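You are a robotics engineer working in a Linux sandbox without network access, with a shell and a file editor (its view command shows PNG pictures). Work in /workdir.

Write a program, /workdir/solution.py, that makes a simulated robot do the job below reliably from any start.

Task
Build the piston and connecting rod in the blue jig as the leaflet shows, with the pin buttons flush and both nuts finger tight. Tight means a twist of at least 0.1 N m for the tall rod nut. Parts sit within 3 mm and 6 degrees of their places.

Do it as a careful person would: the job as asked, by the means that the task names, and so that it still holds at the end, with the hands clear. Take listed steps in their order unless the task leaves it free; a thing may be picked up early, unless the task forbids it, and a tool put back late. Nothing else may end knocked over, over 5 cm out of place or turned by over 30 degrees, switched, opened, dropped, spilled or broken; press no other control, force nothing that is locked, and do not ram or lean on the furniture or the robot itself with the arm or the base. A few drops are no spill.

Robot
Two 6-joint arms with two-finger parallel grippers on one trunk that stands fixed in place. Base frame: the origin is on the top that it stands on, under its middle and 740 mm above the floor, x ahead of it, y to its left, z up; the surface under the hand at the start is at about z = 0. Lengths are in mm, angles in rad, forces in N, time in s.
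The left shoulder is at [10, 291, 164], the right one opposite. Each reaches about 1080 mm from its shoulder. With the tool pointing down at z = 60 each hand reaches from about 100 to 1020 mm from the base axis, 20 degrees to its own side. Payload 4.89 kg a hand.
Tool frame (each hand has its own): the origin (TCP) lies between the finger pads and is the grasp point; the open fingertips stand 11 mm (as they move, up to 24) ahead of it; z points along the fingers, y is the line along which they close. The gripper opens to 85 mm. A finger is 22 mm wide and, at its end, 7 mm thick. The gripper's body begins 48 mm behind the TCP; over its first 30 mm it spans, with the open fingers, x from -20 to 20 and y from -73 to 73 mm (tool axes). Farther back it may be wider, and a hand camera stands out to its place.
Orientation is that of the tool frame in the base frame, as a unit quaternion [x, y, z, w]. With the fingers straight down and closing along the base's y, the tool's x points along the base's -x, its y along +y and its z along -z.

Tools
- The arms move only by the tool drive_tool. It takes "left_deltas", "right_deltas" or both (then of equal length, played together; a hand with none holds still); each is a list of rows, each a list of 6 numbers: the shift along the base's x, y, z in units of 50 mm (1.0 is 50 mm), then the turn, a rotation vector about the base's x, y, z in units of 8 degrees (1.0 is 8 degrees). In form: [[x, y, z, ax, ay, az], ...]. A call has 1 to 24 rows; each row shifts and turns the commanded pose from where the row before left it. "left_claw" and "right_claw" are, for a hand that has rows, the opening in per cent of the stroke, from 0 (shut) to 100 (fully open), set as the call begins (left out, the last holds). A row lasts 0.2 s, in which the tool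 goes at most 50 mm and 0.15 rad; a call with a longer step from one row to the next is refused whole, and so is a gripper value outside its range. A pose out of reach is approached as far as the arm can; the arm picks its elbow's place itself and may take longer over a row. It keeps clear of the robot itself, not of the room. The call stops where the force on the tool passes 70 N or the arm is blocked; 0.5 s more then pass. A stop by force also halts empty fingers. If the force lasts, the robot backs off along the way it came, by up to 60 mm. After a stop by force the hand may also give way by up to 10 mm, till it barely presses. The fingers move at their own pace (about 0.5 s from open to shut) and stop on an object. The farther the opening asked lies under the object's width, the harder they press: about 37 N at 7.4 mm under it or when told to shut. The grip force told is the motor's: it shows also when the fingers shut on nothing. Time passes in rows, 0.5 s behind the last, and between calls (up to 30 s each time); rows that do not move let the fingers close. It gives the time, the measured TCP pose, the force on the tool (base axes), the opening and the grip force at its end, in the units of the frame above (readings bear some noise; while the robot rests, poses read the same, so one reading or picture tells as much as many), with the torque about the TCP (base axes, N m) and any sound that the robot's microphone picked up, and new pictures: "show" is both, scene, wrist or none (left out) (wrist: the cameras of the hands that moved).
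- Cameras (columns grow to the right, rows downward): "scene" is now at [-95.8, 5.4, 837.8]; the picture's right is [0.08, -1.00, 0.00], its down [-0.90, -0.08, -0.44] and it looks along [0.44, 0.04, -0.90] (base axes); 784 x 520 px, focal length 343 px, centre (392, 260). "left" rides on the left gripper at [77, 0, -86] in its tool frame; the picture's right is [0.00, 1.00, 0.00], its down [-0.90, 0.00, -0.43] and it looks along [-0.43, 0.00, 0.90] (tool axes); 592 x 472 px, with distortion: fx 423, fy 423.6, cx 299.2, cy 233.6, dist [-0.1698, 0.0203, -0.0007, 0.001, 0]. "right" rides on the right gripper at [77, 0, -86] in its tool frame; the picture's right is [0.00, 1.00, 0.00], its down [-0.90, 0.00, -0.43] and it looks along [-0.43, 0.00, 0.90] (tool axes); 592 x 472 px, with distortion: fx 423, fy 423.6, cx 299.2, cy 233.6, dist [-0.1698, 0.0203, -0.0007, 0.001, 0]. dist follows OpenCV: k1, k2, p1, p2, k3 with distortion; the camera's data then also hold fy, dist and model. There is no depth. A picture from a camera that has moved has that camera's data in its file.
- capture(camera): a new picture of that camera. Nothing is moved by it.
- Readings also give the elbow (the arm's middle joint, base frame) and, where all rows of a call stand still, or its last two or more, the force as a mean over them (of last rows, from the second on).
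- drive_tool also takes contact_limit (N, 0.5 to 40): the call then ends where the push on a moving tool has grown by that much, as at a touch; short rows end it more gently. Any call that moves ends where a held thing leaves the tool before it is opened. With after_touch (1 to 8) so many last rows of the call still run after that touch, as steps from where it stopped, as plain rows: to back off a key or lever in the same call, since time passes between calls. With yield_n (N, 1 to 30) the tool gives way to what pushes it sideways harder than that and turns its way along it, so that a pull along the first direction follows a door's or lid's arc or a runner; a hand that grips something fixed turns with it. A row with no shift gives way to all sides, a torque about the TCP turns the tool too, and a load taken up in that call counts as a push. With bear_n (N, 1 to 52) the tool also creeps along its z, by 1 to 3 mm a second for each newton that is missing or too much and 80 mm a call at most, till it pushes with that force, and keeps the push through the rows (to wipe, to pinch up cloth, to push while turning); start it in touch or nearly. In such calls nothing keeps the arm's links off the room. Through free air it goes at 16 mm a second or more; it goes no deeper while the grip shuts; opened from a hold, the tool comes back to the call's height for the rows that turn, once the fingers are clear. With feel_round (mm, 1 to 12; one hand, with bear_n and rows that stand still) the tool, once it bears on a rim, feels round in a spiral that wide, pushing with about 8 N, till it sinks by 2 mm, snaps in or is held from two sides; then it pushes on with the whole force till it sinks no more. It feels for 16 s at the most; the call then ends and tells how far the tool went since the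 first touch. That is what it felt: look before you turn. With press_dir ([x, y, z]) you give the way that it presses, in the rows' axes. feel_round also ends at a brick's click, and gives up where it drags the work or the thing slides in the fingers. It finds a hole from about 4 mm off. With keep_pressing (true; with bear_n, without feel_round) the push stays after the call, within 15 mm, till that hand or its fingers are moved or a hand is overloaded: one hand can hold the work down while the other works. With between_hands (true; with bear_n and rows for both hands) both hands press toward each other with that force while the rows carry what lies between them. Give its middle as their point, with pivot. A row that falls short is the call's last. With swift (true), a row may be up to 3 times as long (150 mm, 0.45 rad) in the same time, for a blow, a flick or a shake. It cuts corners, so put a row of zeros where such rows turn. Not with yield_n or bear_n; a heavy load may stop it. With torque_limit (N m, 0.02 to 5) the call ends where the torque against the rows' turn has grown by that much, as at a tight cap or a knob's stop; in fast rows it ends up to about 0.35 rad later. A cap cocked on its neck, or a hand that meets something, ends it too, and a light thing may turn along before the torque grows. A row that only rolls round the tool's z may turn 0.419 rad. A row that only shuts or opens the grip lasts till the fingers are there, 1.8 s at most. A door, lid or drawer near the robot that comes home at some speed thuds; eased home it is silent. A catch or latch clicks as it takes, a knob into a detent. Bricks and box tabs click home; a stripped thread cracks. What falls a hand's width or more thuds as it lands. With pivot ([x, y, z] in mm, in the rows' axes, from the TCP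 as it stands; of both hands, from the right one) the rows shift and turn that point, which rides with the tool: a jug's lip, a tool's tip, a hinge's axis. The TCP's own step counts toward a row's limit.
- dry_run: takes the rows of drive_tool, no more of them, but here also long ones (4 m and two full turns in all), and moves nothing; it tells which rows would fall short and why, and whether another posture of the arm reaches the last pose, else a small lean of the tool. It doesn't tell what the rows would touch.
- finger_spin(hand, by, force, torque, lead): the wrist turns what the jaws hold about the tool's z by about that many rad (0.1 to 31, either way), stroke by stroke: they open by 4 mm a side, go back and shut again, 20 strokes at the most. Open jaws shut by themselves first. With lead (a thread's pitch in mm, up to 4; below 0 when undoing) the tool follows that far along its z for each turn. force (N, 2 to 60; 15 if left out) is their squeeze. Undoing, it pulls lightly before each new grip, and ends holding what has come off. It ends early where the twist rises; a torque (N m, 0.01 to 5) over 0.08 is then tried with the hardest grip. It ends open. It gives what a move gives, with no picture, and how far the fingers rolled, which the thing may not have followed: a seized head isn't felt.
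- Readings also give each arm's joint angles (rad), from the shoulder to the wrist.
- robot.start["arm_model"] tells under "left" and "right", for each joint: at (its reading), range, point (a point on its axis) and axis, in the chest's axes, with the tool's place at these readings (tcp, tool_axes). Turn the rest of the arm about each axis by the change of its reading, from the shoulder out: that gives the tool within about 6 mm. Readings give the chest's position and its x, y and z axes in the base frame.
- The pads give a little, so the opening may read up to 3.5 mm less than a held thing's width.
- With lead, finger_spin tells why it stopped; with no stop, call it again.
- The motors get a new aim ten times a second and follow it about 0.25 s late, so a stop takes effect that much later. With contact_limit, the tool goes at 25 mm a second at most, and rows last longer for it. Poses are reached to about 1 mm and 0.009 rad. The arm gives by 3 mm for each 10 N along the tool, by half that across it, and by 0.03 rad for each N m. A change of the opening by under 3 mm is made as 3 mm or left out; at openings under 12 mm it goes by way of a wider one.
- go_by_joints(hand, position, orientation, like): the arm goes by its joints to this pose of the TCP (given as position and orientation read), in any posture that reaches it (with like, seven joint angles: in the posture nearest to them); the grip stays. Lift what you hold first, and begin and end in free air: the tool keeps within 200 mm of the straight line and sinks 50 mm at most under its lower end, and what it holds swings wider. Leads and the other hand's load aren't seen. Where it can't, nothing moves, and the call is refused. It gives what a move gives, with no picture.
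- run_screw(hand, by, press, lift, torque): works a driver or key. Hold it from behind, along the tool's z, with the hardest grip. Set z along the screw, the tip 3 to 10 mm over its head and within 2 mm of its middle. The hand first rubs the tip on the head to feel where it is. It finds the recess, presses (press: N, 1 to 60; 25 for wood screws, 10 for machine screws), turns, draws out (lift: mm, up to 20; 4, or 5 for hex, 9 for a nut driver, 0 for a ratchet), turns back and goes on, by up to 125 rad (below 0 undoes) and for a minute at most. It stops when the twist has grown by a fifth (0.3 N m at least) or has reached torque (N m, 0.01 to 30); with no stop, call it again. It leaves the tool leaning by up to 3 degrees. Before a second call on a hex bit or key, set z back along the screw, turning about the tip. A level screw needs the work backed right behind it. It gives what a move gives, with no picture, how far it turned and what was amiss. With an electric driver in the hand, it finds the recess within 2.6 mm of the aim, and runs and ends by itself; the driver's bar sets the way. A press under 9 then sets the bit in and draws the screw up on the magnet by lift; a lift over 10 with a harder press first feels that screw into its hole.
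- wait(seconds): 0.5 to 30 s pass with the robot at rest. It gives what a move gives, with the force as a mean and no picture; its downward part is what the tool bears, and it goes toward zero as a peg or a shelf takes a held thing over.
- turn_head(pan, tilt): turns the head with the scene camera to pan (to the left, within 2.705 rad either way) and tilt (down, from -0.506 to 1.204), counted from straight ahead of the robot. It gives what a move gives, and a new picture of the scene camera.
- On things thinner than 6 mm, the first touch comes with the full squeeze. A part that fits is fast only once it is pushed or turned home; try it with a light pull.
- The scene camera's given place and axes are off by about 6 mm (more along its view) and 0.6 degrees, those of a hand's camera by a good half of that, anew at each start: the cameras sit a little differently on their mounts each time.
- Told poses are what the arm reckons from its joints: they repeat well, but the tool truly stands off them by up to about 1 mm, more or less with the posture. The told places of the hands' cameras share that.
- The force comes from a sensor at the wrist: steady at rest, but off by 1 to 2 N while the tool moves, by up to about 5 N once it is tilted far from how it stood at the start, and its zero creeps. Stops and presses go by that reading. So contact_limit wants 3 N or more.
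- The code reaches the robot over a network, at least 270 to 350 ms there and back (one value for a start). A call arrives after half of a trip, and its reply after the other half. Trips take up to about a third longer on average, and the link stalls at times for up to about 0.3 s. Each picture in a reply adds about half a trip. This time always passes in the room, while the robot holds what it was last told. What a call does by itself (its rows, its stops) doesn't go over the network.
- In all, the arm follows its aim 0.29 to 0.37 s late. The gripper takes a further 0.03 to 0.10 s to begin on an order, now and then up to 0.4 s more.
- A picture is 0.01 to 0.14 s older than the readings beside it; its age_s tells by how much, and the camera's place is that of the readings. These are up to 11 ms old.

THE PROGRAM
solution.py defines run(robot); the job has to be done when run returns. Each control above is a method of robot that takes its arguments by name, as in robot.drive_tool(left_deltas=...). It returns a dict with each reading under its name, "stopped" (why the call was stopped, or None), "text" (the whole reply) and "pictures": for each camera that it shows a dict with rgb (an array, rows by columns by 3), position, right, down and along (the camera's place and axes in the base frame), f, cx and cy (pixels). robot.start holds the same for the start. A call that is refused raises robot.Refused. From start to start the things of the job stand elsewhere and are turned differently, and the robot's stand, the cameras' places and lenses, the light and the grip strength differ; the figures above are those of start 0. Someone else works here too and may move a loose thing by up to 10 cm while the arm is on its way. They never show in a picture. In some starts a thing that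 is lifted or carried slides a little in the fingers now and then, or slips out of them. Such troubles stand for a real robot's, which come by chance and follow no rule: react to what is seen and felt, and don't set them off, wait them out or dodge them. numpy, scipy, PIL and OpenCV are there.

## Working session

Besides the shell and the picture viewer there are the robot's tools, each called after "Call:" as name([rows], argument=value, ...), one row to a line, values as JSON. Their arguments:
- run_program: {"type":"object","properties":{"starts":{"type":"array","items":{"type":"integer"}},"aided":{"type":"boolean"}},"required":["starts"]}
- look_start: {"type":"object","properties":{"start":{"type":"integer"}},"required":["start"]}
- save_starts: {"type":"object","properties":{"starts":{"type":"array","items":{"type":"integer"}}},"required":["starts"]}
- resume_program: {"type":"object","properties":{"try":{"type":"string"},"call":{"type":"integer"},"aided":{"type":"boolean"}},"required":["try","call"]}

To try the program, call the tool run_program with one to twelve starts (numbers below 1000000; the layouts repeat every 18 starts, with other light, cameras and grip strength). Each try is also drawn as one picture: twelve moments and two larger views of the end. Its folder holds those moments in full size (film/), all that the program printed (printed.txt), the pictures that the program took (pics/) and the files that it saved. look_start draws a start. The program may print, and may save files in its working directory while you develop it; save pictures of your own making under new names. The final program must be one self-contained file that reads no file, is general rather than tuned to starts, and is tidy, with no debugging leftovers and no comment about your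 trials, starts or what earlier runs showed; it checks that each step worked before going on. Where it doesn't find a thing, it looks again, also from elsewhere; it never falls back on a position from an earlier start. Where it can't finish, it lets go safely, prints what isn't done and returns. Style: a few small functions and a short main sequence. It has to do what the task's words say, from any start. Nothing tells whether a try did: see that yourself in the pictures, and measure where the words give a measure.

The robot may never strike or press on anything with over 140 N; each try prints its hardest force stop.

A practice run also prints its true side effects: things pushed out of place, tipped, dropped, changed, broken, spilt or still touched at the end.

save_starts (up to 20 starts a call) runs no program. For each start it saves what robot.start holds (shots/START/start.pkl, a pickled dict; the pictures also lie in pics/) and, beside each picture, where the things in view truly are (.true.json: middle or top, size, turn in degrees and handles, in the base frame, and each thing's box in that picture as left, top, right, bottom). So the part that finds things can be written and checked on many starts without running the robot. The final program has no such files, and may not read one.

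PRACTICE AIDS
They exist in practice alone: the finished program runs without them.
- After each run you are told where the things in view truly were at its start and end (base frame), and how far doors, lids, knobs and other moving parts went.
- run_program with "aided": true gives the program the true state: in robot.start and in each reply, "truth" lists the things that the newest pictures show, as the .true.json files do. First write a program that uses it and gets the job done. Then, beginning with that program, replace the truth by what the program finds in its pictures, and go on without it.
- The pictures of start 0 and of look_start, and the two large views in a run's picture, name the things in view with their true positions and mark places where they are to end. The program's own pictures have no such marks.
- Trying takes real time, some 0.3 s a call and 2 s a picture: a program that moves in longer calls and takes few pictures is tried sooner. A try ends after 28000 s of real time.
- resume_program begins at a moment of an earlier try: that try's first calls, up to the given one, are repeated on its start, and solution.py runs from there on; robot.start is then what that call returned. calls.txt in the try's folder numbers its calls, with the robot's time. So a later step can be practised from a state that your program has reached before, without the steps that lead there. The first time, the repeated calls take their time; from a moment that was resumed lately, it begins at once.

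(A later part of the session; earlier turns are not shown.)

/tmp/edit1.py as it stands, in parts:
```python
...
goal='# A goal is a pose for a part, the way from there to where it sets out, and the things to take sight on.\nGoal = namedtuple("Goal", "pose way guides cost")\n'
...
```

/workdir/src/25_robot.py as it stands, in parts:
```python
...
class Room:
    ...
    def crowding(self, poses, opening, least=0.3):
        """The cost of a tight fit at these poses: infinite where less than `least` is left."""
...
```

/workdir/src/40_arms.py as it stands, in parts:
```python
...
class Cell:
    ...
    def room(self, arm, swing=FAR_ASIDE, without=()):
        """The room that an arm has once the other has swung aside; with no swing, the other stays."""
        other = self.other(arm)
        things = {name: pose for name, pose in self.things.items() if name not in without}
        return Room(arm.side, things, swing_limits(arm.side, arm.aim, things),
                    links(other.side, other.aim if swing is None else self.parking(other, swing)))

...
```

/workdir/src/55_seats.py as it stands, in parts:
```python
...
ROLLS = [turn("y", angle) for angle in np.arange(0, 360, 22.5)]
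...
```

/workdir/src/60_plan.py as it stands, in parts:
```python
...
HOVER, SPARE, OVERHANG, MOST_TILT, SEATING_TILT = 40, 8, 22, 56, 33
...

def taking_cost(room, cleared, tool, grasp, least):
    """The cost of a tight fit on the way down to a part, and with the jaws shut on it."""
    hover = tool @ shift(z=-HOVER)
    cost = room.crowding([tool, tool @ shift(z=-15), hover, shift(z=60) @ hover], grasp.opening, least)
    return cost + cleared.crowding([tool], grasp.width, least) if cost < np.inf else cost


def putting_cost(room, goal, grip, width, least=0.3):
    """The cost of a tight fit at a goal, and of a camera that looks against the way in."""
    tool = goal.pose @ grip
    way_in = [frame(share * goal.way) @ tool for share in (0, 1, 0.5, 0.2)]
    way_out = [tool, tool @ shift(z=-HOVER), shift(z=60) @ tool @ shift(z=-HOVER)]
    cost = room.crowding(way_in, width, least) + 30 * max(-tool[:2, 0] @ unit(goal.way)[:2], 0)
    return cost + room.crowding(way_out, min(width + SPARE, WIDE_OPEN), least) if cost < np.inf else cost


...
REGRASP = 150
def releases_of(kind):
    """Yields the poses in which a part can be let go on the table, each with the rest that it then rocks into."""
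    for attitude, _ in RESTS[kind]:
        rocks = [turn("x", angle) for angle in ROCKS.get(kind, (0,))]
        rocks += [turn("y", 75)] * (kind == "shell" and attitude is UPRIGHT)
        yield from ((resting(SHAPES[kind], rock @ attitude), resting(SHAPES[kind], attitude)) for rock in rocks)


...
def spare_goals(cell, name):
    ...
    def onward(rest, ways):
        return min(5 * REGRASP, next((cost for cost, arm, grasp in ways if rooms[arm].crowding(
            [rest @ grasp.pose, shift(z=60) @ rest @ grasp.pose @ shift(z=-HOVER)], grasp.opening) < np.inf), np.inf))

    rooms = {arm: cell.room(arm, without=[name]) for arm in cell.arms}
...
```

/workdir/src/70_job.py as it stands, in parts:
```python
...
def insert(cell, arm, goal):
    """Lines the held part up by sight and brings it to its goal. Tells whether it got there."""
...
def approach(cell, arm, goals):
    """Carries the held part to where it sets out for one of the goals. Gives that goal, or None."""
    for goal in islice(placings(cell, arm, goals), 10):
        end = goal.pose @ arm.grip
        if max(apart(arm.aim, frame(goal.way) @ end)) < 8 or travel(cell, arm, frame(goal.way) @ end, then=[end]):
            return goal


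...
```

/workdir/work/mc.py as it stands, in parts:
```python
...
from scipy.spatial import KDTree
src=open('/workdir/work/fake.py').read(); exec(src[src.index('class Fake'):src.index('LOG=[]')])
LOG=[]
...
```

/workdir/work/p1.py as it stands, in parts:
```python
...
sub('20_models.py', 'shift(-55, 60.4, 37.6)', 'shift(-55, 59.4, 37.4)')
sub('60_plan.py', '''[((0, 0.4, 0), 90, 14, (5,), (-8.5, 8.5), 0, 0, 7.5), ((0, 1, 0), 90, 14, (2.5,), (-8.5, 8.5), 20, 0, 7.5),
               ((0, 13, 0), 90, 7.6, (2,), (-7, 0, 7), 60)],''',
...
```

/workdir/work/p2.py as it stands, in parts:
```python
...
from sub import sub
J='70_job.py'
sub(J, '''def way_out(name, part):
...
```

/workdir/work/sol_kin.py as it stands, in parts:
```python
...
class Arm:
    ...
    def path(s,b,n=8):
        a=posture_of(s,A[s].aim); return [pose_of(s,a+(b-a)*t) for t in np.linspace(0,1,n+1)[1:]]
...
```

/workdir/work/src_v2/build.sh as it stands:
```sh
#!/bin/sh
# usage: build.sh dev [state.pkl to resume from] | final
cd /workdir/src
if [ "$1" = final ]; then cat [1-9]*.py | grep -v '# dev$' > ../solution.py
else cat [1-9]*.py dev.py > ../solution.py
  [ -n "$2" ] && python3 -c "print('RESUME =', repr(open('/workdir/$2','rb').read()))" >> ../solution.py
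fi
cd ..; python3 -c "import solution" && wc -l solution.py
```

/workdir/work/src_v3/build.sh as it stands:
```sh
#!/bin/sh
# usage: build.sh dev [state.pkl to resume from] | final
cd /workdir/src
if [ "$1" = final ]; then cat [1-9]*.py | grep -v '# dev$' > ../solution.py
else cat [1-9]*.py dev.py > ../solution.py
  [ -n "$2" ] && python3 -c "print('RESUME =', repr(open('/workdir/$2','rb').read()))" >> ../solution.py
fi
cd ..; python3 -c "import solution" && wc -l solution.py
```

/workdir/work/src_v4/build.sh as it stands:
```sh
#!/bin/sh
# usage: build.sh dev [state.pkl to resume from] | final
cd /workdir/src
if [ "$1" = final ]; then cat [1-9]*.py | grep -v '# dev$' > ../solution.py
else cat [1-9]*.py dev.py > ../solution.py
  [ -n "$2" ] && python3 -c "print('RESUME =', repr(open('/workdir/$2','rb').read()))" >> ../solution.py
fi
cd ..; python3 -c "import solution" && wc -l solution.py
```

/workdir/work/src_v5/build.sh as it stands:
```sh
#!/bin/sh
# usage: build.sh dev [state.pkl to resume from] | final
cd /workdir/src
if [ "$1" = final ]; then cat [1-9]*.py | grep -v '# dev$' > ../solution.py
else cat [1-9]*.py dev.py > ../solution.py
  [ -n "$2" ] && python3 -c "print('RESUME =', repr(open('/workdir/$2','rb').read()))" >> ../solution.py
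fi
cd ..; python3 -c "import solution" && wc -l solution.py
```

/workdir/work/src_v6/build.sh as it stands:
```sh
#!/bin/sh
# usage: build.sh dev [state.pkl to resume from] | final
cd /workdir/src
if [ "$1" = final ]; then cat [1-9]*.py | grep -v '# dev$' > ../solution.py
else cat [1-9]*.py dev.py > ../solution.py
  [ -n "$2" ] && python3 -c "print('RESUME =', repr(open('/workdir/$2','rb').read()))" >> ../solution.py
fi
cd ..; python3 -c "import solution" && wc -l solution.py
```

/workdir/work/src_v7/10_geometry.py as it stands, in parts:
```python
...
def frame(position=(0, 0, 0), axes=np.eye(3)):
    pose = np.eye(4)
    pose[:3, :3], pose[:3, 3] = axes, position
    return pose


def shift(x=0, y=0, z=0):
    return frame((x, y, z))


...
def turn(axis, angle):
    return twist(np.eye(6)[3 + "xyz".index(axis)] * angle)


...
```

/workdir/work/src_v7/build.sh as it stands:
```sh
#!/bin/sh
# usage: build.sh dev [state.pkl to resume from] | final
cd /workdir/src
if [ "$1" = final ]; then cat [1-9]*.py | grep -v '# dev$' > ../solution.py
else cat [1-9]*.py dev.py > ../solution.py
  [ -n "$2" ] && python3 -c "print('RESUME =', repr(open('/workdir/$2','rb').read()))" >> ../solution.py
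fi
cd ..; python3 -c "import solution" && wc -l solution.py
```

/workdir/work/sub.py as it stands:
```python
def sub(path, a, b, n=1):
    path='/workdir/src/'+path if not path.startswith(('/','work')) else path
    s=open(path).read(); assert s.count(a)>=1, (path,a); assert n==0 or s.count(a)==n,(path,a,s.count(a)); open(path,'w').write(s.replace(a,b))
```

```bash
cd /workdir && cat > /tmp/e.py <<'EOF'
import sys; sys.path.insert(0,'/workdir/work')
from sub import sub
sub('60_plan.py','[turn("y", 75)]','[turn("y", 90)]')
sub('60_plan.py','''def taking_cost(room, cleared, tool, grasp, least):
    """The cost of a tight fit on the way down to a part, and with the jaws shut on it."""
    hover = tool @ shift(z=-HOVER)
    cost = room.crowding([tool, tool @ shift(z=-15), hover, shift(z=60) @ hover], grasp.opening, least)
''','''def retreat(tool):
    """The poses by which a hand leaves a part, or comes to it."""
    return [tool, tool @ shift(z=-15), tool @ shift(z=-HOVER), shift(z=60) @ tool @ shift(z=-HOVER)]


def taking_cost(room, cleared, tool, grasp, least):
    """The cost of a tight fit on the way down to a part, and with the jaws shut on it."""
    cost = room.crowding(retreat(tool), grasp.opening, least)
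''')
sub('60_plan.py','''    way_out = [tool, tool @ shift(z=-HOVER), shift(z=60) @ tool @ shift(z=-HOVER)]
''','')
sub('60_plan.py','room.crowding(way_out, min(','room.crowding(retreat(tool), min(')
sub('60_plan.py','''        return min(5 * REGRASP, next((cost for cost, arm, grasp in ways if rooms[arm].crowding(
            [rest @ grasp.pose, shift(z=60) @ rest @ grasp.pose @ shift(z=-HOVER)], grasp.opening) < np.inf), np.inf))
''','''        return min(5 * REGRASP, next((cost for cost, arm, grasp in ways if rooms[arm].crowding(
            retreat(rest @ grasp.pose)[::3], grasp.opening) < np.inf), np.inf))
''')
sub('70_job.py','''frame(goal.way) @ end, then=[end]):''','''frame(goal.way) @ end, then=retreat(end)):''')
EOF
python /tmp/e.py && src/build.sh dev;  export OMP_NUM_THREADS=1 OPENBLAS_NUM_THREADS=1; (timeout 550 python work/mc.py lower_shell,upper_shell 1 2 3 4 5 6 7 8 9 > work/o1.txt 2>&1 &  timeout 550 python work/mc.py rod,pin,cap,piston,second_button 1 3 4 5 6 7 8 9 > work/o2.txt 2>&1; wait); cat work/o1.txt work/o2.txt
```

```text
2149 solution.py
OK   lower shell 1 [203. 147.] rest 1 z12 cpu 62 lowe:l c44 t15/15 lowe:l c0 t45/45 lowe:l c66 t45/15 lowe:l c24 t0/0
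OK   upper shell 1 [219.  58.] rest 1 z0 cpu 5 uppe:l c20 t0/0
OK   lower shell 2 [137. 188.] rest 0 z0 cpu 8 lowe:r c24 t0/0
OK   upper shell 2 [162. 237.] rest 1 z11 cpu 8 uppe:r c20 t0/0
OK   lower shell 3 [ 306. -167.] rest 0 z0 cpu 5 lowe:r c24 t0/0
OK   upper shell 3 [ 330. -226.] rest 1 z12 cpu 8 uppe:r c27 t0/0
OK   lower shell 4 [ 316. -223.] rest 1 z11 cpu 36 lowe:l c7 t45/45 lowe:l c60 t15/45 lowe:l c24 t0/0
OK   upper shell 4 [ 311. -225.] rest 2 z11 cpu 14 uppe:r c81 t15/45 uppe:r c20 t0/0
OK   lower shell 5 [ 263. -106.] rest 2 z0 cpu 24 lowe:r c66 t45/15 lowe:r c17 t0/0
OK   upper shell 5 [ 242. -127.] rest 2 z0 cpu 11 uppe:r c81 t15/45 uppe:r c20 t0/0
OK   lower shell 6 [ 314. -168.] rest 0 z0 cpu 5 lowe:r c47 t0/0
OK   upper shell 6 [ 313. -223.] rest 1 z12 cpu 7 uppe:r c37 t15/15
OK   lower shell 7 [ 402. -377.] rest 2 z0 cpu 24 lowe:r c66 t45/15 lowe:l c24 t0/0
FAIL upper shell 7 [ 388. -241.] rest 2 z12 cpu 43 ! shell cannot be taken ! shell cannot be taken ! shell cannot be taken ! shell cannot be taken ! shell cannot be taken ! shell cannot be taken
OK   lower shell 8 [248. -33.] rest 2 z10 cpu 28 lowe:r c60 t30/30 lowe:r c24 t0/0
OK   upper shell 8 [ 294. -172.] rest 2 z0 cpu 15 uppe:r c81 t15/45 uppe:r c20 t0/0
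OK   lower shell 9 [ 292. -273.] rest 1 z11 cpu 31 lowe:r c40 t45/45 lowe:r c66 t45/15 lowe:l c17 t0/0
OK   upper shell 9 [340. -27.] rest 1 z0 cpu 7 uppe:r c20 t0/0
OK   rod 1 [  93. -122.] rest 0 z0 cpu 8 rod:r c0 t1/1 rod:r c45 t36/52
OK   pin 1 [ 106. -165.] rest 1 z0 cpu 9 pin:r c27 t45/45 pin:r c27 t0/0
OK   cap 1 [306. 218.] rest 2 z12 cpu 12 cap:l c24 t45/30 cap:l c0 t0/0
OK   piston 1 [272. -72.] rest 3 z0 cpu 9 pist:r c0 t0/0 pist:r c0 t45/45 pist:r c0 t0/0
OK   second button 1 [214. 125.] rest 0 z12 cpu 20 2but:l c67 t15/55 2but:l c8 t1/15
OK   rod 3 [365.  28.] rest 0 z0 cpu 2 rod:l c45 t36/52
OK   pin 3 [336.   1.] rest 1 z0 cpu 9 pin:l c27 t45/45 pin:l c27 t0/0
OK   cap 3 [ 413. -126.] rest 0 z0 cpu 3 cap:r c0 t0/0
OK   piston 3 [134. -55.] rest 3 z0 cpu 9 pist:r c0 t0/0 pist:l c0 t45/45 pist:l c0 t0/0
OK   second button 3 [ 277. -127.] rest 1 z10 cpu 2 2but:r c8 t6/23
OK   rod 4 [405.  13.] rest 0 z0 cpu 1 rod:l c45 t37/53
OK   pin 4 [295. 177.] rest 1 z0 cpu 10 pin:l c27 t45/45 pin:l c27 t0/0
OK   cap 4 [ 246. -162.] rest 1 z0 cpu 16 cap:r c20 t45/30 cap:r c24 t30/45 cap:r c24 t30/30
OK   piston 4 [ 361. -167.] rest 3 z0 cpu 15 pist:r c24 t15/15 pist:r c0 t45/45 pist:l c0 t0/0
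OK   second button 4 [ 214. -236.] rest 1 z0 cpu 15 2but:r c33 t14/14 2but:r c8 t1/15
OK   rod 5 [ 46. 125.] rest 0 z0 cpu 24 rod:l c40 t6/6 rod:l c45 t36/52
OK   pin 5 [218. 251.] rest 1 z0 cpu 9 pin:l c27 t45/45 pin:l c27 t0/0
OK   cap 5 [ 274. -131.] rest 2 z0 cpu 11 cap:r c24 t30/45 cap:r c0 t0/0
OK   piston 5 [ 12. 138.] rest 2 z0 cpu 7 pist:l c45 t0/0 pist:l c45 t45/45 pist:l c0 t0/0
OK   second button 5 [ 154. -203.] rest 0 z12 cpu 13 2but:r c67 t15/55 2but:r c8 t1/15
OK   rod 6 [147. -78.] rest 0 z0 cpu 1 rod:l c45 t36/52
OK   pin 6 [119. 133.] rest 0 z0 cpu 1 pin:l c27 t0/0
OK   cap 6 [ 230. -127.] rest 0 z0 cpu 3 cap:r c0 t0/0
FAIL piston 6 [ 297. -228.] rest 2 z12 cpu 28 !piston cannot be taken !piston cannot be taken !piston cannot be taken !piston cannot be taken !piston cannot be taken !piston cannot be taken
OK   second button 6 [298. -71.] rest 1 z10 cpu 2 2but:r c8 t6/22
OK   rod 7 [418.  43.] rest 0 z0 cpu 1 rod:l c45 t36/53
OK   pin 7 [275. 181.] rest 1 z0 cpu 10 pin:l c27 t45/45 pin:l c27 t0/0
OK   cap 7 [357. -84.] rest 1 z0 cpu 25 cap:r c0 t45/30 cap:l c24 t30/45 cap:r c18 t0/0
OK   piston 7 [370. -37.] rest 3 z0 cpu 9 pist:r c0 t0/0 pist:r c0 t45/45 pist:r c0 t0/0
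OK   second button 7 [280. -97.] rest 0 z0 cpu 16 2but:r c67 t15/55 2but:r c8 t1/15
OK   rod 8 [255. 160.] rest 0 z0 cpu 6 rod:l c0 t1/1 rod:r c45 t36/53
OK   pin 8 [293. 297.] rest 0 z0 cpu 1 pin:l c27 t0/0
OK   cap 8 [359. 130.] rest 1 z0 cpu 21 cap:l c0 t45/30 cap:l c24 t45/30 cap:l c0 t0/0
OK   piston 8 [348.  62.] rest 0 z0 cpu 1 pist:l c0 t0/0
OK   second button 8 [ 74. -29.] rest 0 z0 cpu 15 2but:r c67 t15/55 2but:r c8 t1/15
OK   rod 9 [385. -22.] rest 0 z0 cpu 1 rod:r c45 t36/52
OK   pin 9 [142. 106.] rest 0 z0 cpu 1 pin:l c27 t0/0
OK   cap 9 [ 433. -324.] rest 1 z0 cpu 27 cap:r c0 t45/30 cap:r c24 t45/30 cap:l c0 t0/0
OK   piston 9 [ 349. -153.] rest 2 z0 cpu 5 pist:r c45 t45/45 pist:l c0 t0/0
OK   second button 9 [286. -25.] rest 1 z10 cpu 3 2but:r c18 t43/15
```

```bash
cd /workdir && src/build.sh dev && rm -rf work/src_v8 && cp -r src work/src_v8 && python -c "import solution"
```

```text
2149 solution.py
```

Call:
run_program(starts=[72,73,74,75,77,78,79,80,84,86,87,89], aided=true)

```text
start 72: the program ran to its end; ended at 1168 s after 546 calls; force stops 0; side effects: none; picture: runs/032_start72/film.png
truly, at the start (base frame, mm): new piston middle [457.0, 56.0, 24.0], turned 179.0 degrees; connecting rod middle [302.0, 165.0, 80.0], turned -77.0 degrees; gudgeon pin middle [264.0, 305.0, 38.0], turned -56.0 degrees; bearing shell middle [368.0, -220.0, 32.0], turned -90.0 degrees; crankpin gauge middle [367.0, -160.0, 44.0], turned -90.0 degrees; bearing shell middle [368.0, -275.0, 24.0], turned -90.0 degrees; rod cap middle [179.0, -273.0, 18.0], turned -70.0 degrees; tall rod nut middle [254.0, -370.0, 8.0], turned 149.0 degrees; tall rod nut middle [442.0, -282.0, 8.0], turned 23.0 degrees; leaflet middle [642.0,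 20.0, 133.0], turned -90.0 degrees; rod rack middle [302.0, 165.0, 51.0], turned -77.0 degrees; bearing board middle [323.0, -216.0, 24.0], turned -90.0 degrees
truly, at the end (base frame, mm): new piston middle [272.0, -20.0, 60.0], turned 90.0 degrees; connecting rod middle [272.0, -20.0, 117.0], turned -90.0 degrees; pin button middle [272.0, -1.0, 63.0], turned 180.0 degrees; bearing shell middle [274.0, -21.0, 162.0], turned -90.0 degrees; rod cap middle [272.0, -21.0, 169.0], turned -90.0 degrees; tall rod nut middle [301.0, -20.0, 178.0], turned 101.0 degrees; tall rod nut middle [244.0, -20.0, 178.0], turned -78.0 degrees

start 73: the program ran to its end; ended at 1122 s after 513 calls; force stops 0; side effects: none; picture: runs/032_start73/film.png
truly, at the start (base frame, mm): new piston middle [286.0, -147.0, 24.0], turned 133.0 degrees; connecting rod middle [21.0, -158.0, 80.0], turned 87.0 degrees; gudgeon pin middle [205.0, -339.0, 38.0], turned 75.0 degrees; bearing shell middle [197.0, 229.0, 32.0], turned 61.0 degrees; crankpin gauge middle [168.0, 176.0, 44.0], turned 61.0 degrees; bearing shell middle [223.0, 277.0, 24.0], turned 61.0 degrees; rod cap middle [312.0, 190.0, 30.0], turned 161.0 degrees; tall rod nut middle [300.0, 3.0, 8.0], turned -30.0 degrees
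truly, at the end (base frame, mm): new piston middle [178.0, -29.0, 60.0], turned 89.0 degrees; connecting rod middle [178.0, -30.0, 117.0], turned 90.0 degrees; pin button middle [151.0, -317.0, 38.0], turned -111.0 degrees; bearing shell middle [197.0, 229.0, 32.0], turned 61.0 degrees; crankpin gauge middle [168.0, 176.0, 44.0], turned 61.0 degrees; bearing shell middle [223.0, 277.0, 24.0], turned 61.0 degrees; rod cap middle [312.0, 190.0, 30.0], turned 161.0 degrees; tall rod nut middle [300.0, 3.0, 8.0], turned -30.0 degrees
Stopped, as the pin board was not found. Not done: pin buttons, lower shell, gauge, upper shell, cap, first nut, pressing the shaken buttons back, second nut, pressing the buttons flush.

start 74: the program crashed; ended at 2003 s after 815 calls; force stops 0; side effects: none; picture: runs/032_start74/film.png
truly, at the start (base frame, mm): new piston middle [304.0, -27.0, 24.0], turned -26.0 degrees; connecting rod middle [163.0, -109.0, 80.0], turned 79.0 degrees; gudgeon pin middle [290.0, -243.0, 38.0], turned 95.0 degrees; bearing shell middle [207.0, 325.0, 32.0], turned 77.0 degrees; crankpin gauge middle [194.0, 266.0, 44.0], turned 77.0 degrees; bearing shell middle [219.0, 378.0, 24.0], turned 77.0 degrees; rod cap middle [180.0, 187.0, 18.0], turned 173.0 degrees; tall rod nut middle [46.0, 80.0, 8.0], turned 29.0 degrees; tall rod nut middle [260.0, 265.0, 20.0], turned 40.0 degrees; blue tappet holder middle [225.0, 832.0, 8.0], turned 90.0 degrees
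truly, at the end (base frame, mm): new piston middle [178.0, 69.0, 60.0], turned -90.0 degrees; connecting rod middle [178.0, 70.0, 117.0], turned 89.0 degrees; pin button middle [178.0, 50.0, 63.0], turned -180.0 degrees; pin button middle [178.0, 147.0, 6.0], turned 60.0 degrees; bearing shell middle [177.0, 70.0, 139.0], turned 89.0 degrees; crankpin gauge middle [178.0, 79.0, 150.0], turned 89.0 degrees; bearing shell middle [179.0, 70.0, 162.0], turned 89.0 degrees; rod cap middle [177.0, 70.0, 169.0], turned 89.0 degrees; tall rod nut middle [46.0, 80.0, 8.0], turned 29.0 degrees; tall rod nut middle [206.0, 70.0, 178.0], turned 3.0 degrees; rod rack middle [163.0, -109.0, 51.0], turned 79.0 degrees; bearing board middle [250.0, 310.0, 24.0], turned 77.0 degrees; pin board middle [264.0, -245.0, 24.0], turned 95.0 degrees; leaflet middle [-180.0, 29.0, 133.0], turned 95.0 degrees
Traceback (most recent call last):
  File "solution.py", line 2047, in run
    persist(cell, *steps[0][1:])
    ~~~~~~~^^^^^^^^^^^^^^^^^^^^^
  File "solution.py", line 2019, in persist
    if step(cell, *parts):
       ~~~~^^^^^^^^^^^^^^
  File "solution.py", line 2009, in fit_nut
    return install(cell, name) and tighten(cell, name)
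                                   ~~~~~~~^^^^^^^^^^^^
  File "solution.py", line 2002, in tighten
    tight = twist_tight(arm, over(stud, start))
  File "solution.py", line 1977, in twist_tight
    arm.move([start])
    ~~~~~~~~^^^^^^^^^
  File "solution.py", line 962, in move
    stopped = self.glide(poses, pace, **limits)
  File "solution.py", line 955, in glide
    if self.drive(poses[:24], **limits):
       ~~~~~~~~~~^^^^^^^^^^^^^^^^^^^^^^
  File "solution.py", line 947, in drive
    watch(self, poses, limits)  # dev
    ~~~~~^^^^^^^^^^^^^^^^^^^^^
  File "solution.py", line 2084, in watch
    note("TIME CAP"); raise RuntimeError("time cap")
                      ^^^^^^^^^^^^^^^^^^^^^^^^^^^^^^
RuntimeError: time cap

start 75: the program ran to its end; ended at 1181 s after 1549 calls; force stops 0; side effects: pr button0 is still touched; picture: runs/032_start75/film.png
truly, at the start (base frame, mm): new piston middle [142.0, -119.0, 24.0], turned 124.0 degrees; connecting rod middle [263.0, 80.0, 80.0], turned -61.0 degrees; gudgeon pin middle [167.0, 249.0, 38.0], turned -72.0 degrees; pin button middle [252.0, -241.0, 38.0], turned 86.0 degrees; bearing shell middle [347.0, -320.0, 32.0], turned -94.0 degrees; crankpin gauge middle [351.0, -260.0, 44.0], turned -94.0 degrees; bearing shell middle [344.0, -375.0, 24.0], turned -94.0 degrees; rod cap middle [418.0, -158.0, 18.0], turned 48.0 degrees; tall rod nut middle [417.0, -410.0, 8.0], turned -5.0 degrees; rod rack middle [263.0, 80.0, 51.0], turned -61.0 degrees; leaflet middle [648.0, -185.0, 133.0], turned -85.0 degrees; bearing board middle [303.0, -312.0, 24.0], turned -94.0 degrees
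truly, at the end (base frame, mm): new piston middle [272.0, -70.0, 60.0], turned 90.0 degrees; connecting rod middle [272.0, -70.0, 117.0], turned -90.0 degrees; pin button middle [215.0, 285.0, 37.0], turned 165.0 degrees; bearing shell middle [347.0, -320.0, 32.0], turned -94.0 degrees; crankpin gauge middle [351.0, -260.0, 44.0], turned -94.0 degrees; bearing shell middle [344.0, -375.0, 24.0], turned -94.0 degrees; rod cap middle [418.0, -158.0, 18.0], turned 48.0 degrees; tall rod nut middle [417.0, -410.0, 8.0], turned -5.0 degrees; tall rod nut middle [183.0, -392.0, 8.0], turned 73.0 degrees; pin board middle [191.0, 262.0, 24.0], turned -70.0 degrees; rod rack middle [263.0, 80.0, 51.0], turned -61.0 degrees
Stopped, as there is nowhere to put the first button. Not done: pin buttons, lower shell, gauge, upper shell, cap, first nut, pressing the shaken buttons back, second nut, pressing the buttons flush.
The hands could not be taken clear.

start 77: the program ran to its end; ended at 1551 s after 753 calls; force stops 0; side effects: none; picture: runs/032_start77/film.png
truly, at the start (base frame, mm): new piston middle [54.0, 191.0, 24.0], turned -127.0 degrees; connecting rod middle [165.0, 136.0, 80.0], turned -84.0 degrees; gudgeon pin middle [191.0, 311.0, 38.0], turned -63.0 degrees; bearing shell middle [283.0, -280.0, 32.0], turned -85.0 degrees; crankpin gauge middle [277.0, -220.0, 44.0], turned -85.0 degrees; bearing shell middle [288.0, -335.0, 24.0], turned -85.0 degrees; rod cap middle [369.0, -367.0, 10.0], turned 58.0 degrees; tall rod nut middle [114.0, -99.0, 8.0], turned -126.0 degrees; tall rod nut middle [63.0, -286.0, 8.0], turned 90.0 degrees; leaflet middle [498.0, -55.0, 133.0], turned -105.0 degrees; bearing board middle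 [238.0, -279.0, 24.0], turned -85.0 degrees; rod rack middle [165.0, 136.0, 51.0], turned -84.0 degrees
truly, at the end (base frame, mm): new piston middle [172.0, -20.0, 60.0], turned -90.0 degrees; connecting rod middle [172.0, -20.0, 117.0], turned -89.0 degrees; pin button middle [172.0, -2.0, 63.0], turned -180.0 degrees; bearing shell middle [173.0, -20.0, 162.0], turned -89.0 degrees; rod cap middle [171.0, -20.0, 169.0], turned 91.0 degrees; tall rod nut middle [143.0, -20.0, 178.0], turned 165.0 degrees; tall rod nut middle [200.0, -20.0, 178.0], turned 103.0 degrees

start 78: the program ran to its end; ended at 1316 s after 541 calls; force stops 0; side effects: none; picture: runs/032_start78/film.png
truly, at the start (base frame, mm): new piston middle [153.0, -171.0, 24.0], turned -35.0 degrees; connecting rod middle [225.0, 116.0, 80.0], turned -68.0 degrees; gudgeon pin middle [149.0, 248.0, 38.0], turned -63.0 degrees; pin button middle [254.0, -221.0, 38.0], turned 92.0 degrees; bearing shell middle [357.0, -289.0, 32.0], turned -88.0 degrees; crankpin gauge middle [355.0, -229.0, 44.0], turned -88.0 degrees; bearing shell middle [359.0, -344.0, 24.0], turned -88.0 degrees; rod cap middle [194.0, -267.0, 18.0], turned 43.0 degrees; tall rod nut middle [428.0, -286.0, 8.0], turned 157.0 degrees; tall rod nut middle [408.0, -87.0, 8.0], turned 41.0 degrees; leaflet middle [574.0, 52.0, 133.0], turned -99.0 degrees; rod rack middle [225.0, 116.0, 51.0], turned -68.0 degrees; bearing board middle [312.0, -286.0, 24.0], turned -88.0 degrees
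truly, at the end (base frame, mm): new piston middle [272.0, -20.0, 60.0], turned -89.0 degrees; connecting rod middle [272.0, -20.0, 117.0], turned -90.0 degrees; pin button middle [272.0, -2.0, 63.0], turned 0.0 degrees; rod cap middle [272.0, -20.0, 169.0], turned 90.0 degrees; tall rod nut middle [244.0, -20.0, 178.0], turned 163.0 degrees; tall rod nut middle [301.0, -20.0, 178.0], turned 39.0 degrees

start 79: the program crashed; ended at 2001 s after 794 calls; force stops 0; side effects: none; picture: runs/032_start79/film.png
truly, at the start (base frame, mm): new piston middle [406.0, -26.0, 24.0], turned -57.0 degrees; connecting rod middle [360.0, 136.0, 80.0], turned -69.0 degrees; gudgeon pin middle [197.0, 313.0, 38.0], turned -64.0 degrees; bearing shell middle [416.0, -270.0, 32.0], turned -93.0 degrees; crankpin gauge middle [420.0, -210.0, 44.0], turned -93.0 degrees; bearing shell middle [413.0, -324.0, 24.0], turned -93.0 degrees; rod cap middle [334.0, -132.0, 24.0], turned -153.0 degrees; tall rod nut middle [165.0, -33.0, 8.0], turned -109.0 degrees; leaflet middle [623.0, 23.0, 133.0], turned -97.0 degrees; rod rack middle [360.0, 136.0, 51.0], turned -69.0 degrees; bearing board middle [371.0, -262.0, 24.0], turned -93.0 degrees
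truly, at the end (base frame, mm): new piston middle [272.0, -20.0, 60.0], turned -91.0 degrees; connecting rod middle [272.0, -20.0, 117.0], turned -89.0 degrees; pin button middle [272.0, -1.0, 63.0], turned 180.0 degrees; pin button middle [272.0, -38.0, 63.0], turned 180.0 degrees; bearing shell middle [271.0, -20.0, 139.0], turned -89.0 degrees; crankpin gauge middle [272.0, -20.0, 150.0], turned -89.0 degrees; bearing shell middle [273.0, -20.0, 162.0], turned -90.0 degrees; rod cap middle [272.0, -20.0, 169.0], turned -89.0 degrees; tall rod nut middle [318.0, -48.0, 18.0], turned -35.0 degrees; tall rod nut middle [243.0, -20.0, 178.0], turned -139.0 degrees; rod rack middle [360.0, 136.0, 51.0], turned -69.0 degrees; bearing board middle [371.0, -262.0, 24.0], turned -93.0 degrees; leaflet middle [623.0, 23.0, 133.0], turned -97.0 degrees
Traceback (most recent call last):
  File "solution.py", line 2047, in run
    persist(cell, *steps[0][1:])
    ~~~~~~~^^^^^^^^^^^^^^^^^^^^^
  File "solution.py", line 2019, in persist
    if step(cell, *parts):
       ~~~~^^^^^^^^^^^^^^
  File "solution.py", line 2009, in fit_nut
    return install(cell, name) and tighten(cell, name)
           ~~~~~~~^^^^^^^^^^^^
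  File "solution.py", line 1814, in install
    know(cell, name)
    ~~~~^^^^^^^^^^^^
  File "solution.py", line 1759, in know
    find(cell, name, [], haunts)
    ~~~~^^^^^^^^^^^^^^^^^^^^^^^^
  File "solution.py", line 1193, in find
    views += tour(cell, stops)
             ~~~~^^^^^^^^^^^^^
  File "solution.py", line 1155, in tour
    return [view for stop in stops for view in look_at(cell, stop, 430, arms=arms)]
                                               ~~~~~~~^^^^^^^^^^^^^^^^^^^^^^^^^^^^
  File "solution.py", line 1134, in look_at
    if travel(cell, arm, pose, WIDE_OPEN):
       ~~~~~~^^^^^^^^^^^^^^^^^^^^^^^^^^^^
  File "solution.py", line 1107, in travel
    follow(arm, route, opening)
    ~~~~~~^^^^^^^^^^^^^^^^^^^^^
  File "solution.py", line 1073, in follow
    arm.move(route[:1])
    ~~~~~~~~^^^^^^^^^^^
  File "solution.py", line 962, in move
    stopped = self.glide(poses, pace, **limits)
  File "solution.py", line 955, in glide
    if self.drive(poses[:24], **limits):
       ~~~~~~~~~~^^^^^^^^^^^^^^^^^^^^^^
  File "solution.py", line 947, in drive
    watch(self, poses, limits)  # dev
    ~~~~~^^^^^^^^^^^^^^^^^^^^^
  File "solution.py", line 2084, in watch
    note("TIME CAP"); raise RuntimeError("time cap")
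                      ^^^^^^^^^^^^^^^^^^^^^^^^^^^^^^
RuntimeError: time cap

start 80: the program ran to its end; ended at 968 s after 445 calls; force stops 0; side effects: none; picture: runs/032_start80/film.png
truly, at the start (base frame, mm): new piston middle [408.0, 103.0, 24.0], turned 49.0 degrees; connecting rod middle [176.0, 213.0, 80.0], turned -112.0 degrees; gudgeon pin middle [354.0, 254.0, 38.0], turned -96.0 degrees; pin button middle [411.0, 241.0, 38.0], turned 84.0 degrees; bearing shell middle [212.0, -197.0, 32.0], turned -81.0 degrees; crankpin gauge middle [203.0, -137.0, 44.0], turned -81.0 degrees; bearing shell middle [221.0, -251.0, 24.0], turned -81.0 degrees; rod cap middle [144.0, -53.0, 18.0], turned 73.0 degrees; tall rod nut middle [146.0, -139.0, 20.0], turned -32.0 degrees; tall rod nut middle [379.0, -169.0, 8.0], turned 49.0 degrees; leaflet middle [589.0, 89.0, 133.0], turned -93.0 degrees; pin board middle [382.0, 252.0, 24.0], turned -96.0 degrees
truly, at the end (base frame, mm): new piston middle [222.0, 30.0, 60.0], turned 90.0 degrees; connecting rod middle [222.0, 30.0, 117.0], turned -90.0 degrees; bearing shell middle [222.0, 30.0, 139.0], turned -90.0 degrees; crankpin gauge middle [218.0, -63.0, 17.0], turned -85.0 degrees; bearing shell middle [220.0, -251.0, 24.0], turned -81.0 degrees; rod cap middle [144.0, -53.0, 18.0], turned 73.0 degrees; tall rod nut middle [146.0, -139.0, 20.0], turned -32.0 degrees; tall rod nut middle [379.0, -169.0, 8.0], turned 49.0 degrees
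Stopped, as the gauge was not found. Not done: gauge, upper shell, cap, first nut, pressing the shaken buttons back, second nut, pressing the buttons flush.

start 84: the program ran to its end; ended at 1685 s after 720 calls; force stops 0; side effects: none; picture: runs/032_start84/film.png
truly, at the start (base frame, mm): new piston middle [458.0, 214.0, 24.0], turned 92.0 degrees; connecting rod middle [294.0, 87.0, 80.0], turned -101.0 degrees; gudgeon pin middle [184.0, 248.0, 38.0], turned -90.0 degrees; bearing shell middle [286.0, -311.0, 32.0], turned -91.0 degrees; crankpin gauge middle [287.0, -251.0, 44.0], turned -91.0 degrees; bearing shell middle [285.0, -366.0, 24.0], turned -91.0 degrees; rod cap middle [312.0, -456.0, 18.0], turned -32.0 degrees; tall rod nut middle [139.0, -64.0, 7.0], turned 92.0 degrees; tall rod nut middle [327.0, -46.0, 8.0], turned -133.0 degrees; leaflet middle [550.0, -61.0, 133.0], turned -94.0 degrees; rod rack middle [294.0, 87.0, 51.0], turned -101.0 degrees
truly, at the end (base frame, mm): new piston middle [222.0, -70.0, 60.0], turned 91.0 degrees; connecting rod middle [222.0, -70.0, 117.0], turned -90.0 degrees; pin button middle [222.0, -51.0, 63.0], turned -180.0 degrees; bearing shell middle [220.0, -69.0, 162.0], turned -89.0 degrees; rod cap middle [221.0, -69.0, 169.0], turned 90.0 degrees; tall rod nut middle [250.0, -70.0, 178.0], turned -46.0 degrees; tall rod nut middle [193.0, -70.0, 178.0], turned -77.0 degrees

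start 86: the program ran to its end; ended at 1201 s after 533 calls; force stops 0; side effects: none; picture: runs/032_start86/film.png
truly, at the start (base frame, mm): new piston middle [435.0, -42.0, 24.0], turned 61.0 degrees; connecting rod middle [450.0, 190.0, 80.0], turned -83.0 degrees; gudgeon pin middle [208.0, 202.0, 38.0], turned -88.0 degrees; bearing shell middle [285.0, -212.0, 32.0], turned -67.0 degrees; crankpin gauge middle [262.0, -156.0, 44.0], turned -67.0 degrees; bearing shell middle [306.0, -262.0, 24.0], turned -67.0 degrees; rod cap middle [273.0, -357.0, 10.0], turned -46.0 degrees; tall rod nut middle [417.0, -192.0, 8.0], turned -168.0 degrees; leaflet middle [629.0, 38.0, 133.0], turned -87.0 degrees; rod rack middle [450.0, 190.0, 51.0], turned -83.0 degrees
truly, at the end (base frame, mm): new piston middle [272.0, 29.0, 60.0], turned 91.0 degrees; connecting rod middle [272.0, 30.0, 117.0], turned -89.0 degrees; pin button middle [271.0, 48.0, 63.0], turned -179.0 degrees; bearing shell middle [270.0, 30.0, 162.0], turned -89.0 degrees; rod cap middle [272.0, 30.0, 169.0], turned -90.0 degrees; tall rod nut middle [243.0, 30.0, 178.0], turned -32.0 degrees; tall rod nut middle [300.0, 30.0, 178.0], turned 162.0 degrees

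start 87: the program ran to its end; ended at 1755 s after 764 calls; force stops 0; side effects: none; picture: runs/032_start87/film.png
truly, at the start (base frame, mm): new piston middle [397.0, 239.0, 24.0], turned -176.0 degrees; connecting rod middle [307.0, 136.0, 80.0], turned -104.0 degrees; gudgeon pin middle [255.0, 293.0, 38.0], turned -64.0 degrees; bearing shell middle [315.0, -261.0, 32.0], turned -76.0 degrees; crankpin gauge middle [300.0, -203.0, 44.0], turned -76.0 degrees; bearing shell middle [329.0, -314.0, 24.0], turned -76.0 degrees; rod cap middle [453.0, -276.0, 18.0], turned 152.0 degrees; tall rod nut middle [295.0, 25.0, 18.0], turned -170.0 degrees; tall rod nut middle [185.0, 21.0, 7.0], turned -85.0 degrees; leaflet middle [586.0, 50.0, 133.0], turned -87.0 degrees; rod rack middle [307.0, 136.0, 51.0], turned -104.0 degrees; bearing board middle [271.0, -267.0, 24.0], turned -76.0 degrees
truly, at the end (base frame, mm): new piston middle [272.0, -20.0, 60.0], turned -90.0 degrees; connecting rod middle [272.0, -20.0, 117.0], turned -89.0 degrees; pin button middle [272.0, -1.0, 63.0], turned 0.0 degrees; bearing shell middle [273.0, -20.0, 162.0], turned -89.0 degrees; rod cap middle [272.0, -20.0, 169.0], turned 90.0 degrees; tall rod nut middle [243.0, -20.0, 178.0], turned 161.0 degrees; tall rod nut middle [300.0, -20.0, 178.0], turned 103.0 degrees

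start 89: the program crashed; ended at 2003 s after 905 calls; force stops 0; side effects: pr nut0 is still touched; picture: runs/032_start89/film.png
truly, at the start (base frame, mm): new piston middle [435.0, -16.0, 24.0], turned -131.0 degrees; connecting rod middle [359.0, 140.0, 80.0], turned -97.0 degrees; gudgeon pin middle [179.0, 306.0, 38.0], turned -110.0 degrees; bearing shell middle [381.0, -241.0, 32.0], turned -80.0 degrees; crankpin gauge middle [370.0, -182.0, 44.0], turned -80.0 degrees; bearing shell middle [391.0, -295.0, 24.0], turned -80.0 degrees; rod cap middle [475.0, -317.0, 18.0], turned 62.0 degrees; tall rod nut middle [312.0, -168.0, 20.0], turned 70.0 degrees; tall rod nut middle [280.0, -362.0, 8.0], turned -82.0 degrees; leaflet middle [640.0, 12.0, 133.0], turned -98.0 degrees; rod rack middle [359.0, 140.0, 51.0], turned -97.0 degrees; bearing board middle [336.0, -244.0, 24.0], turned -80.0 degrees
truly, at the end (base frame, mm): new piston middle [272.0, -20.0, 60.0], turned -90.0 degrees; connecting rod middle [272.0, -20.0, 117.0], turned -90.0 degrees; gudgeon pin middle [272.0, -21.0, 63.0], turned -90.0 degrees; pin button middle [272.0, -39.0, 63.0], turned -164.0 degrees; pin button middle [272.0, -1.0, 63.0], turned -2.0 degrees; bearing shell middle [271.0, -20.0, 139.0], turned -90.0 degrees; crankpin gauge middle [272.0, -20.0, 150.0], turned -90.0 degrees; bearing shell middle [272.0, -20.0, 162.0], turned -90.0 degrees; rod cap middle [271.0, -20.0, 169.0], turned 90.0 degrees; tall rod nut middle [312.0, -168.0, 235.0], turned 69.0 degrees; tall rod nut middle [280.0, -362.0, 8.0], turned -82.0 degrees; bearing board middle [336.0, -244.0, 24.0], turned -80.0 degrees; rod rack middle [397.0, 144.0, 51.0], turned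 -100.0 degrees; leaflet middle [640.0, 12.0, 133.0], turned -98.0 degrees
Traceback (most recent call last):
  File "solution.py", line 2047, in run
    persist(cell, *steps[0][1:])
    ~~~~~~~^^^^^^^^^^^^^^^^^^^^^
  File "solution.py", line 2019, in persist
    if step(cell, *parts):
       ~~~~^^^^^^^^^^^^^^
  File "solution.py", line 2009, in fit_nut
    return install(cell, name) and tighten(cell, name)
           ~~~~~~~^^^^^^^^^^^^
  File "solution.py", line 1815, in install
    return is_seated(cell, name) or seat(cell, *bring(cell, name))
                                                ~~~~~^^^^^^^^^^^^
  File "solution.py", line 1794, in bring
    goal = approach(cell, arm, goals) if arm in arms else None
           ~~~~~~~~^^^^^^^^^^^^^^^^^^
  File "solution.py", line 1690, in approach
    if max(apart(arm.aim, frame(goal.way) @ end)) < 8 or travel(cell, arm, frame(goal.way) @ end, then=retreat(end)):
                                                         ~~~~~~^^^^^^^^^^^^^^^^^^^^^^^^^^^^^^^^^^^^^^^^^^^^^^^^^^^^^
  File "solution.py", line 1107, in travel
    follow(arm, route, opening)
    ~~~~~~^^^^^^^^^^^^^^^^^^^^^
  File "solution.py", line 1073, in follow
    arm.move(route[:1])
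    ~~~~~~~~^^^^^^^^^^^
  File "solution.py", line 962, in move
    stopped = self.glide(poses, pace, **limits)
  File "solution.py", line 955, in glide
    if self.drive(poses[:24], **limits):
       ~~~~~~~~~~^^^^^^^^^^^^^^^^^^^^^^
  File "solution.py", line 947, in drive
    watch(self, poses, limits)  # dev
    ~~~~~^^^^^^^^^^^^^^^^^^^^^
  File "solution.py", line 2084, in watch
    note("TIME CAP"); raise RuntimeError("time cap")
                      ^^^^^^^^^^^^^^^^^^^^^^^^^^^^^^
RuntimeError: time cap
```

```bash
cd /workdir && cat work/lg.py && for s in 72 73 74 75 77 78 79 80 84 86 87 89; do echo "== $s"; grep -E "SETBACK|DROPPED|UNFIN|STOP|slid too|does not go|SOUND" runs/032_start$s/log.txt | grep -v "could not be brought" | cut -c1-130 | awk '{k=$2$3$4$5$6; if(k==p){n++} else {if(n)print "      (+"n")"; n=0; print}; p=k}' | head -24; done
```

```text
import sys,re
run,t0,t1=sys.argv[1],float(sys.argv[2]),float(sys.argv[3])
skip=sys.argv[4].split(',') if len(sys.argv)>4 else []
for l in open(f'/workdir/runs/{run}/log.txt'):
    m=re.match(r'\s*([\d.]+) (\S+)',l)
    if m and t0<=float(m.group(1))<=t1 and m.group(2) not in skip: print(l.rstrip()[:210])
== 72
 567.9 SOUND ['thud']
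 569.5 DROPPED first nut [396.8 -178.7 260.1 | 22.1 178.4 0.4]
 569.5 SETBACK dropped on purpose
 786.4 SETBACK the first button is not in its place
== 73
 352.6 SETBACK the first button cannot be taken
      (+1)
1117.4 UNFINISHED the pin board was not found
== 74
 315.7 STOP right [262.0 -232.9 159.0 | 123.5 -119.4 -30.7] stopped in row 3 (right hand): the held thing left the tool; the comma
 315.7 SOUND ['thud']
 315.7 SETBACK the right arm did not get there (stopped in row 3 (right hand): the held thing left the tool; the commanded pose is
 484.8 SETBACK the first button is not in its place
      (+1)
 633.9 SETBACK the fingers missed the first button
 671.3 STOP left [356.3 -17.5 53.4 | 46.6 -173.9 0.4] stopped in row 1 (left hand): the held thing left the tool; the commanded po
 671.3 SETBACK the left arm did not get there (stopped in row 1 (left hand): the held thing left the tool; the commanded pose is n
1111.5 STOP left [222.5 120.3 288.1 | -155.5 -75.6 18.6] stopped in row 14 (left hand): the held thing left the tool; the commande
1111.5 SOUND ['thud']
1111.5 SETBACK the left arm did not get there (stopped in row 14 (left hand): the held thing left the tool; the commanded pose is 
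1204.7 SOUND ['thud']
1206.1 DROPPED cap [182.0 172.0 289.7 | -134.6 -104.3 -16.3]
1206.1 SETBACK dropped on purpose
== 75
 299.7 SETBACK the left arm did not get there (it fell short)
 320.8 SETBACK there is nowhere to put the first button
      (+14)
 320.8 UNFINISHED there is nowhere to put the first button
 320.8 SETBACK there is nowhere to put the first button
== 77
 696.0 SOUND ['thud']
 697.2 DROPPED gauge [273.8 -194.1 259.8 | -6.8 179.5 0.2]
 697.2 SETBACK dropped on purpose
 900.5 SETBACK the upper shell is not where it was
== 78
 544.6 SOUND ['thud']
 546.3 DROPPED lower shell [370.1 -258.2 260.4 | -3.6 179.8 0.2]
 546.3 SETBACK dropped on purpose
== 79
 547.7 SOUND ['thud']
 549.1 DROPPED lower shell [396.6 -170.0 259.9 | 3.1 180.0 -0.4]
 549.1 SETBACK dropped on purpose
 753.6 SETBACK the lower shell is not where it was
1270.7 SETBACK the fingers are held up on their way to the second nut
1349.6 SETBACK the fingers missed the second nut
1420.5 SETBACK the fingers are held up on their way to the second nut
1495.9 SETBACK the fingers missed the second nut
1565.9 SETBACK the fingers are held up on their way to the second nut
1641.2 SETBACK the fingers missed the second nut
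      (+2)
1858.3 SETBACK the fingers are held up on their way to the second nut
== 80
 572.8 SOUND ['thud']
 574.2 DROPPED gauge [219.6 -75.8 259.4 | 8.6 -179.6 -0.2]
 574.2 SETBACK dropped on purpose
 953.3 UNFINISHED the gauge was not found
== 84
 705.2 SOUND ['thud']
 706.7 DROPPED cap [320.5 -201.0 290.1 | -30.1 176.9 0.4]
 706.7 SETBACK dropped on purpose
1064.1 SETBACK the second button is not in its place
== 86
 594.2 DROPPED cap [409.2 -175.5 109.5 | -42.1 -155.7 10.6]
 594.2 SETBACK dropped on purpose
 980.3 SETBACK the second nut is not where it was
== 87
 156.0 SETBACK the piston is not where it was
 407.6 SETBACK the first button is not in its place
 628.4 SOUND ['thud']
 629.7 DROPPED lower shell [325.5 -129.5 259.8 | 9.9 -179.7 -0.0]
 629.7 SETBACK dropped on purpose
1211.7 SETBACK the fingers missed the second nut
      (+2)
1446.6 slid too far (-7.5 14.3 -7.5 14.3)
== 89
 151.9 STOP left [433.6 -15.3 228.7 | 63.2 168.5 -0.4] stopped in row 4 (left hand): the held thing left the tool; the commanded p
 151.9 SETBACK the left arm did not get there (stopped in row 4 (left hand): the held thing left the tool; the commanded pose is n
 426.8 STOP right [351.7 -141.7 226.0 | -91.4 145.2 12.8] stopped in row 4 (right hand): the held thing left the tool; the command
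 426.8 SOUND ['thud']
 426.8 SETBACK the right arm did not get there (stopped in row 4 (right hand): the held thing left the tool; the commanded pose is
 651.8 SETBACK the first button is not in its place
1044.8 does not go in
      (+1)
1213.2 slid too far (-99.0 38.2 -99.0 38.2)
1355.4 SETBACK the fingers are held up on their way to the cap
      (+2)
1545.1 STOP right [403.5 295.3 43.4 | -165.9 1.1 -67.7] stopped in row 2 (right hand): the arm was blocked (forearm on something o
1545.1 SETBACK the right arm did not get there (stopped in row 2 (right hand): the arm was blocked (forearm on something outside);
1606.2 SETBACK the fingers are held up on their way to the cap
1672.7 STOP right [403.1 296.2 43.4 | -165.1 -0.5 -67.8] stopped in row 1 (right hand): the arm was blocked (forearm on something 
1672.7 SETBACK the right arm did not get there (stopped in row 1 (right hand): the arm was blocked (forearm on something outside);
```

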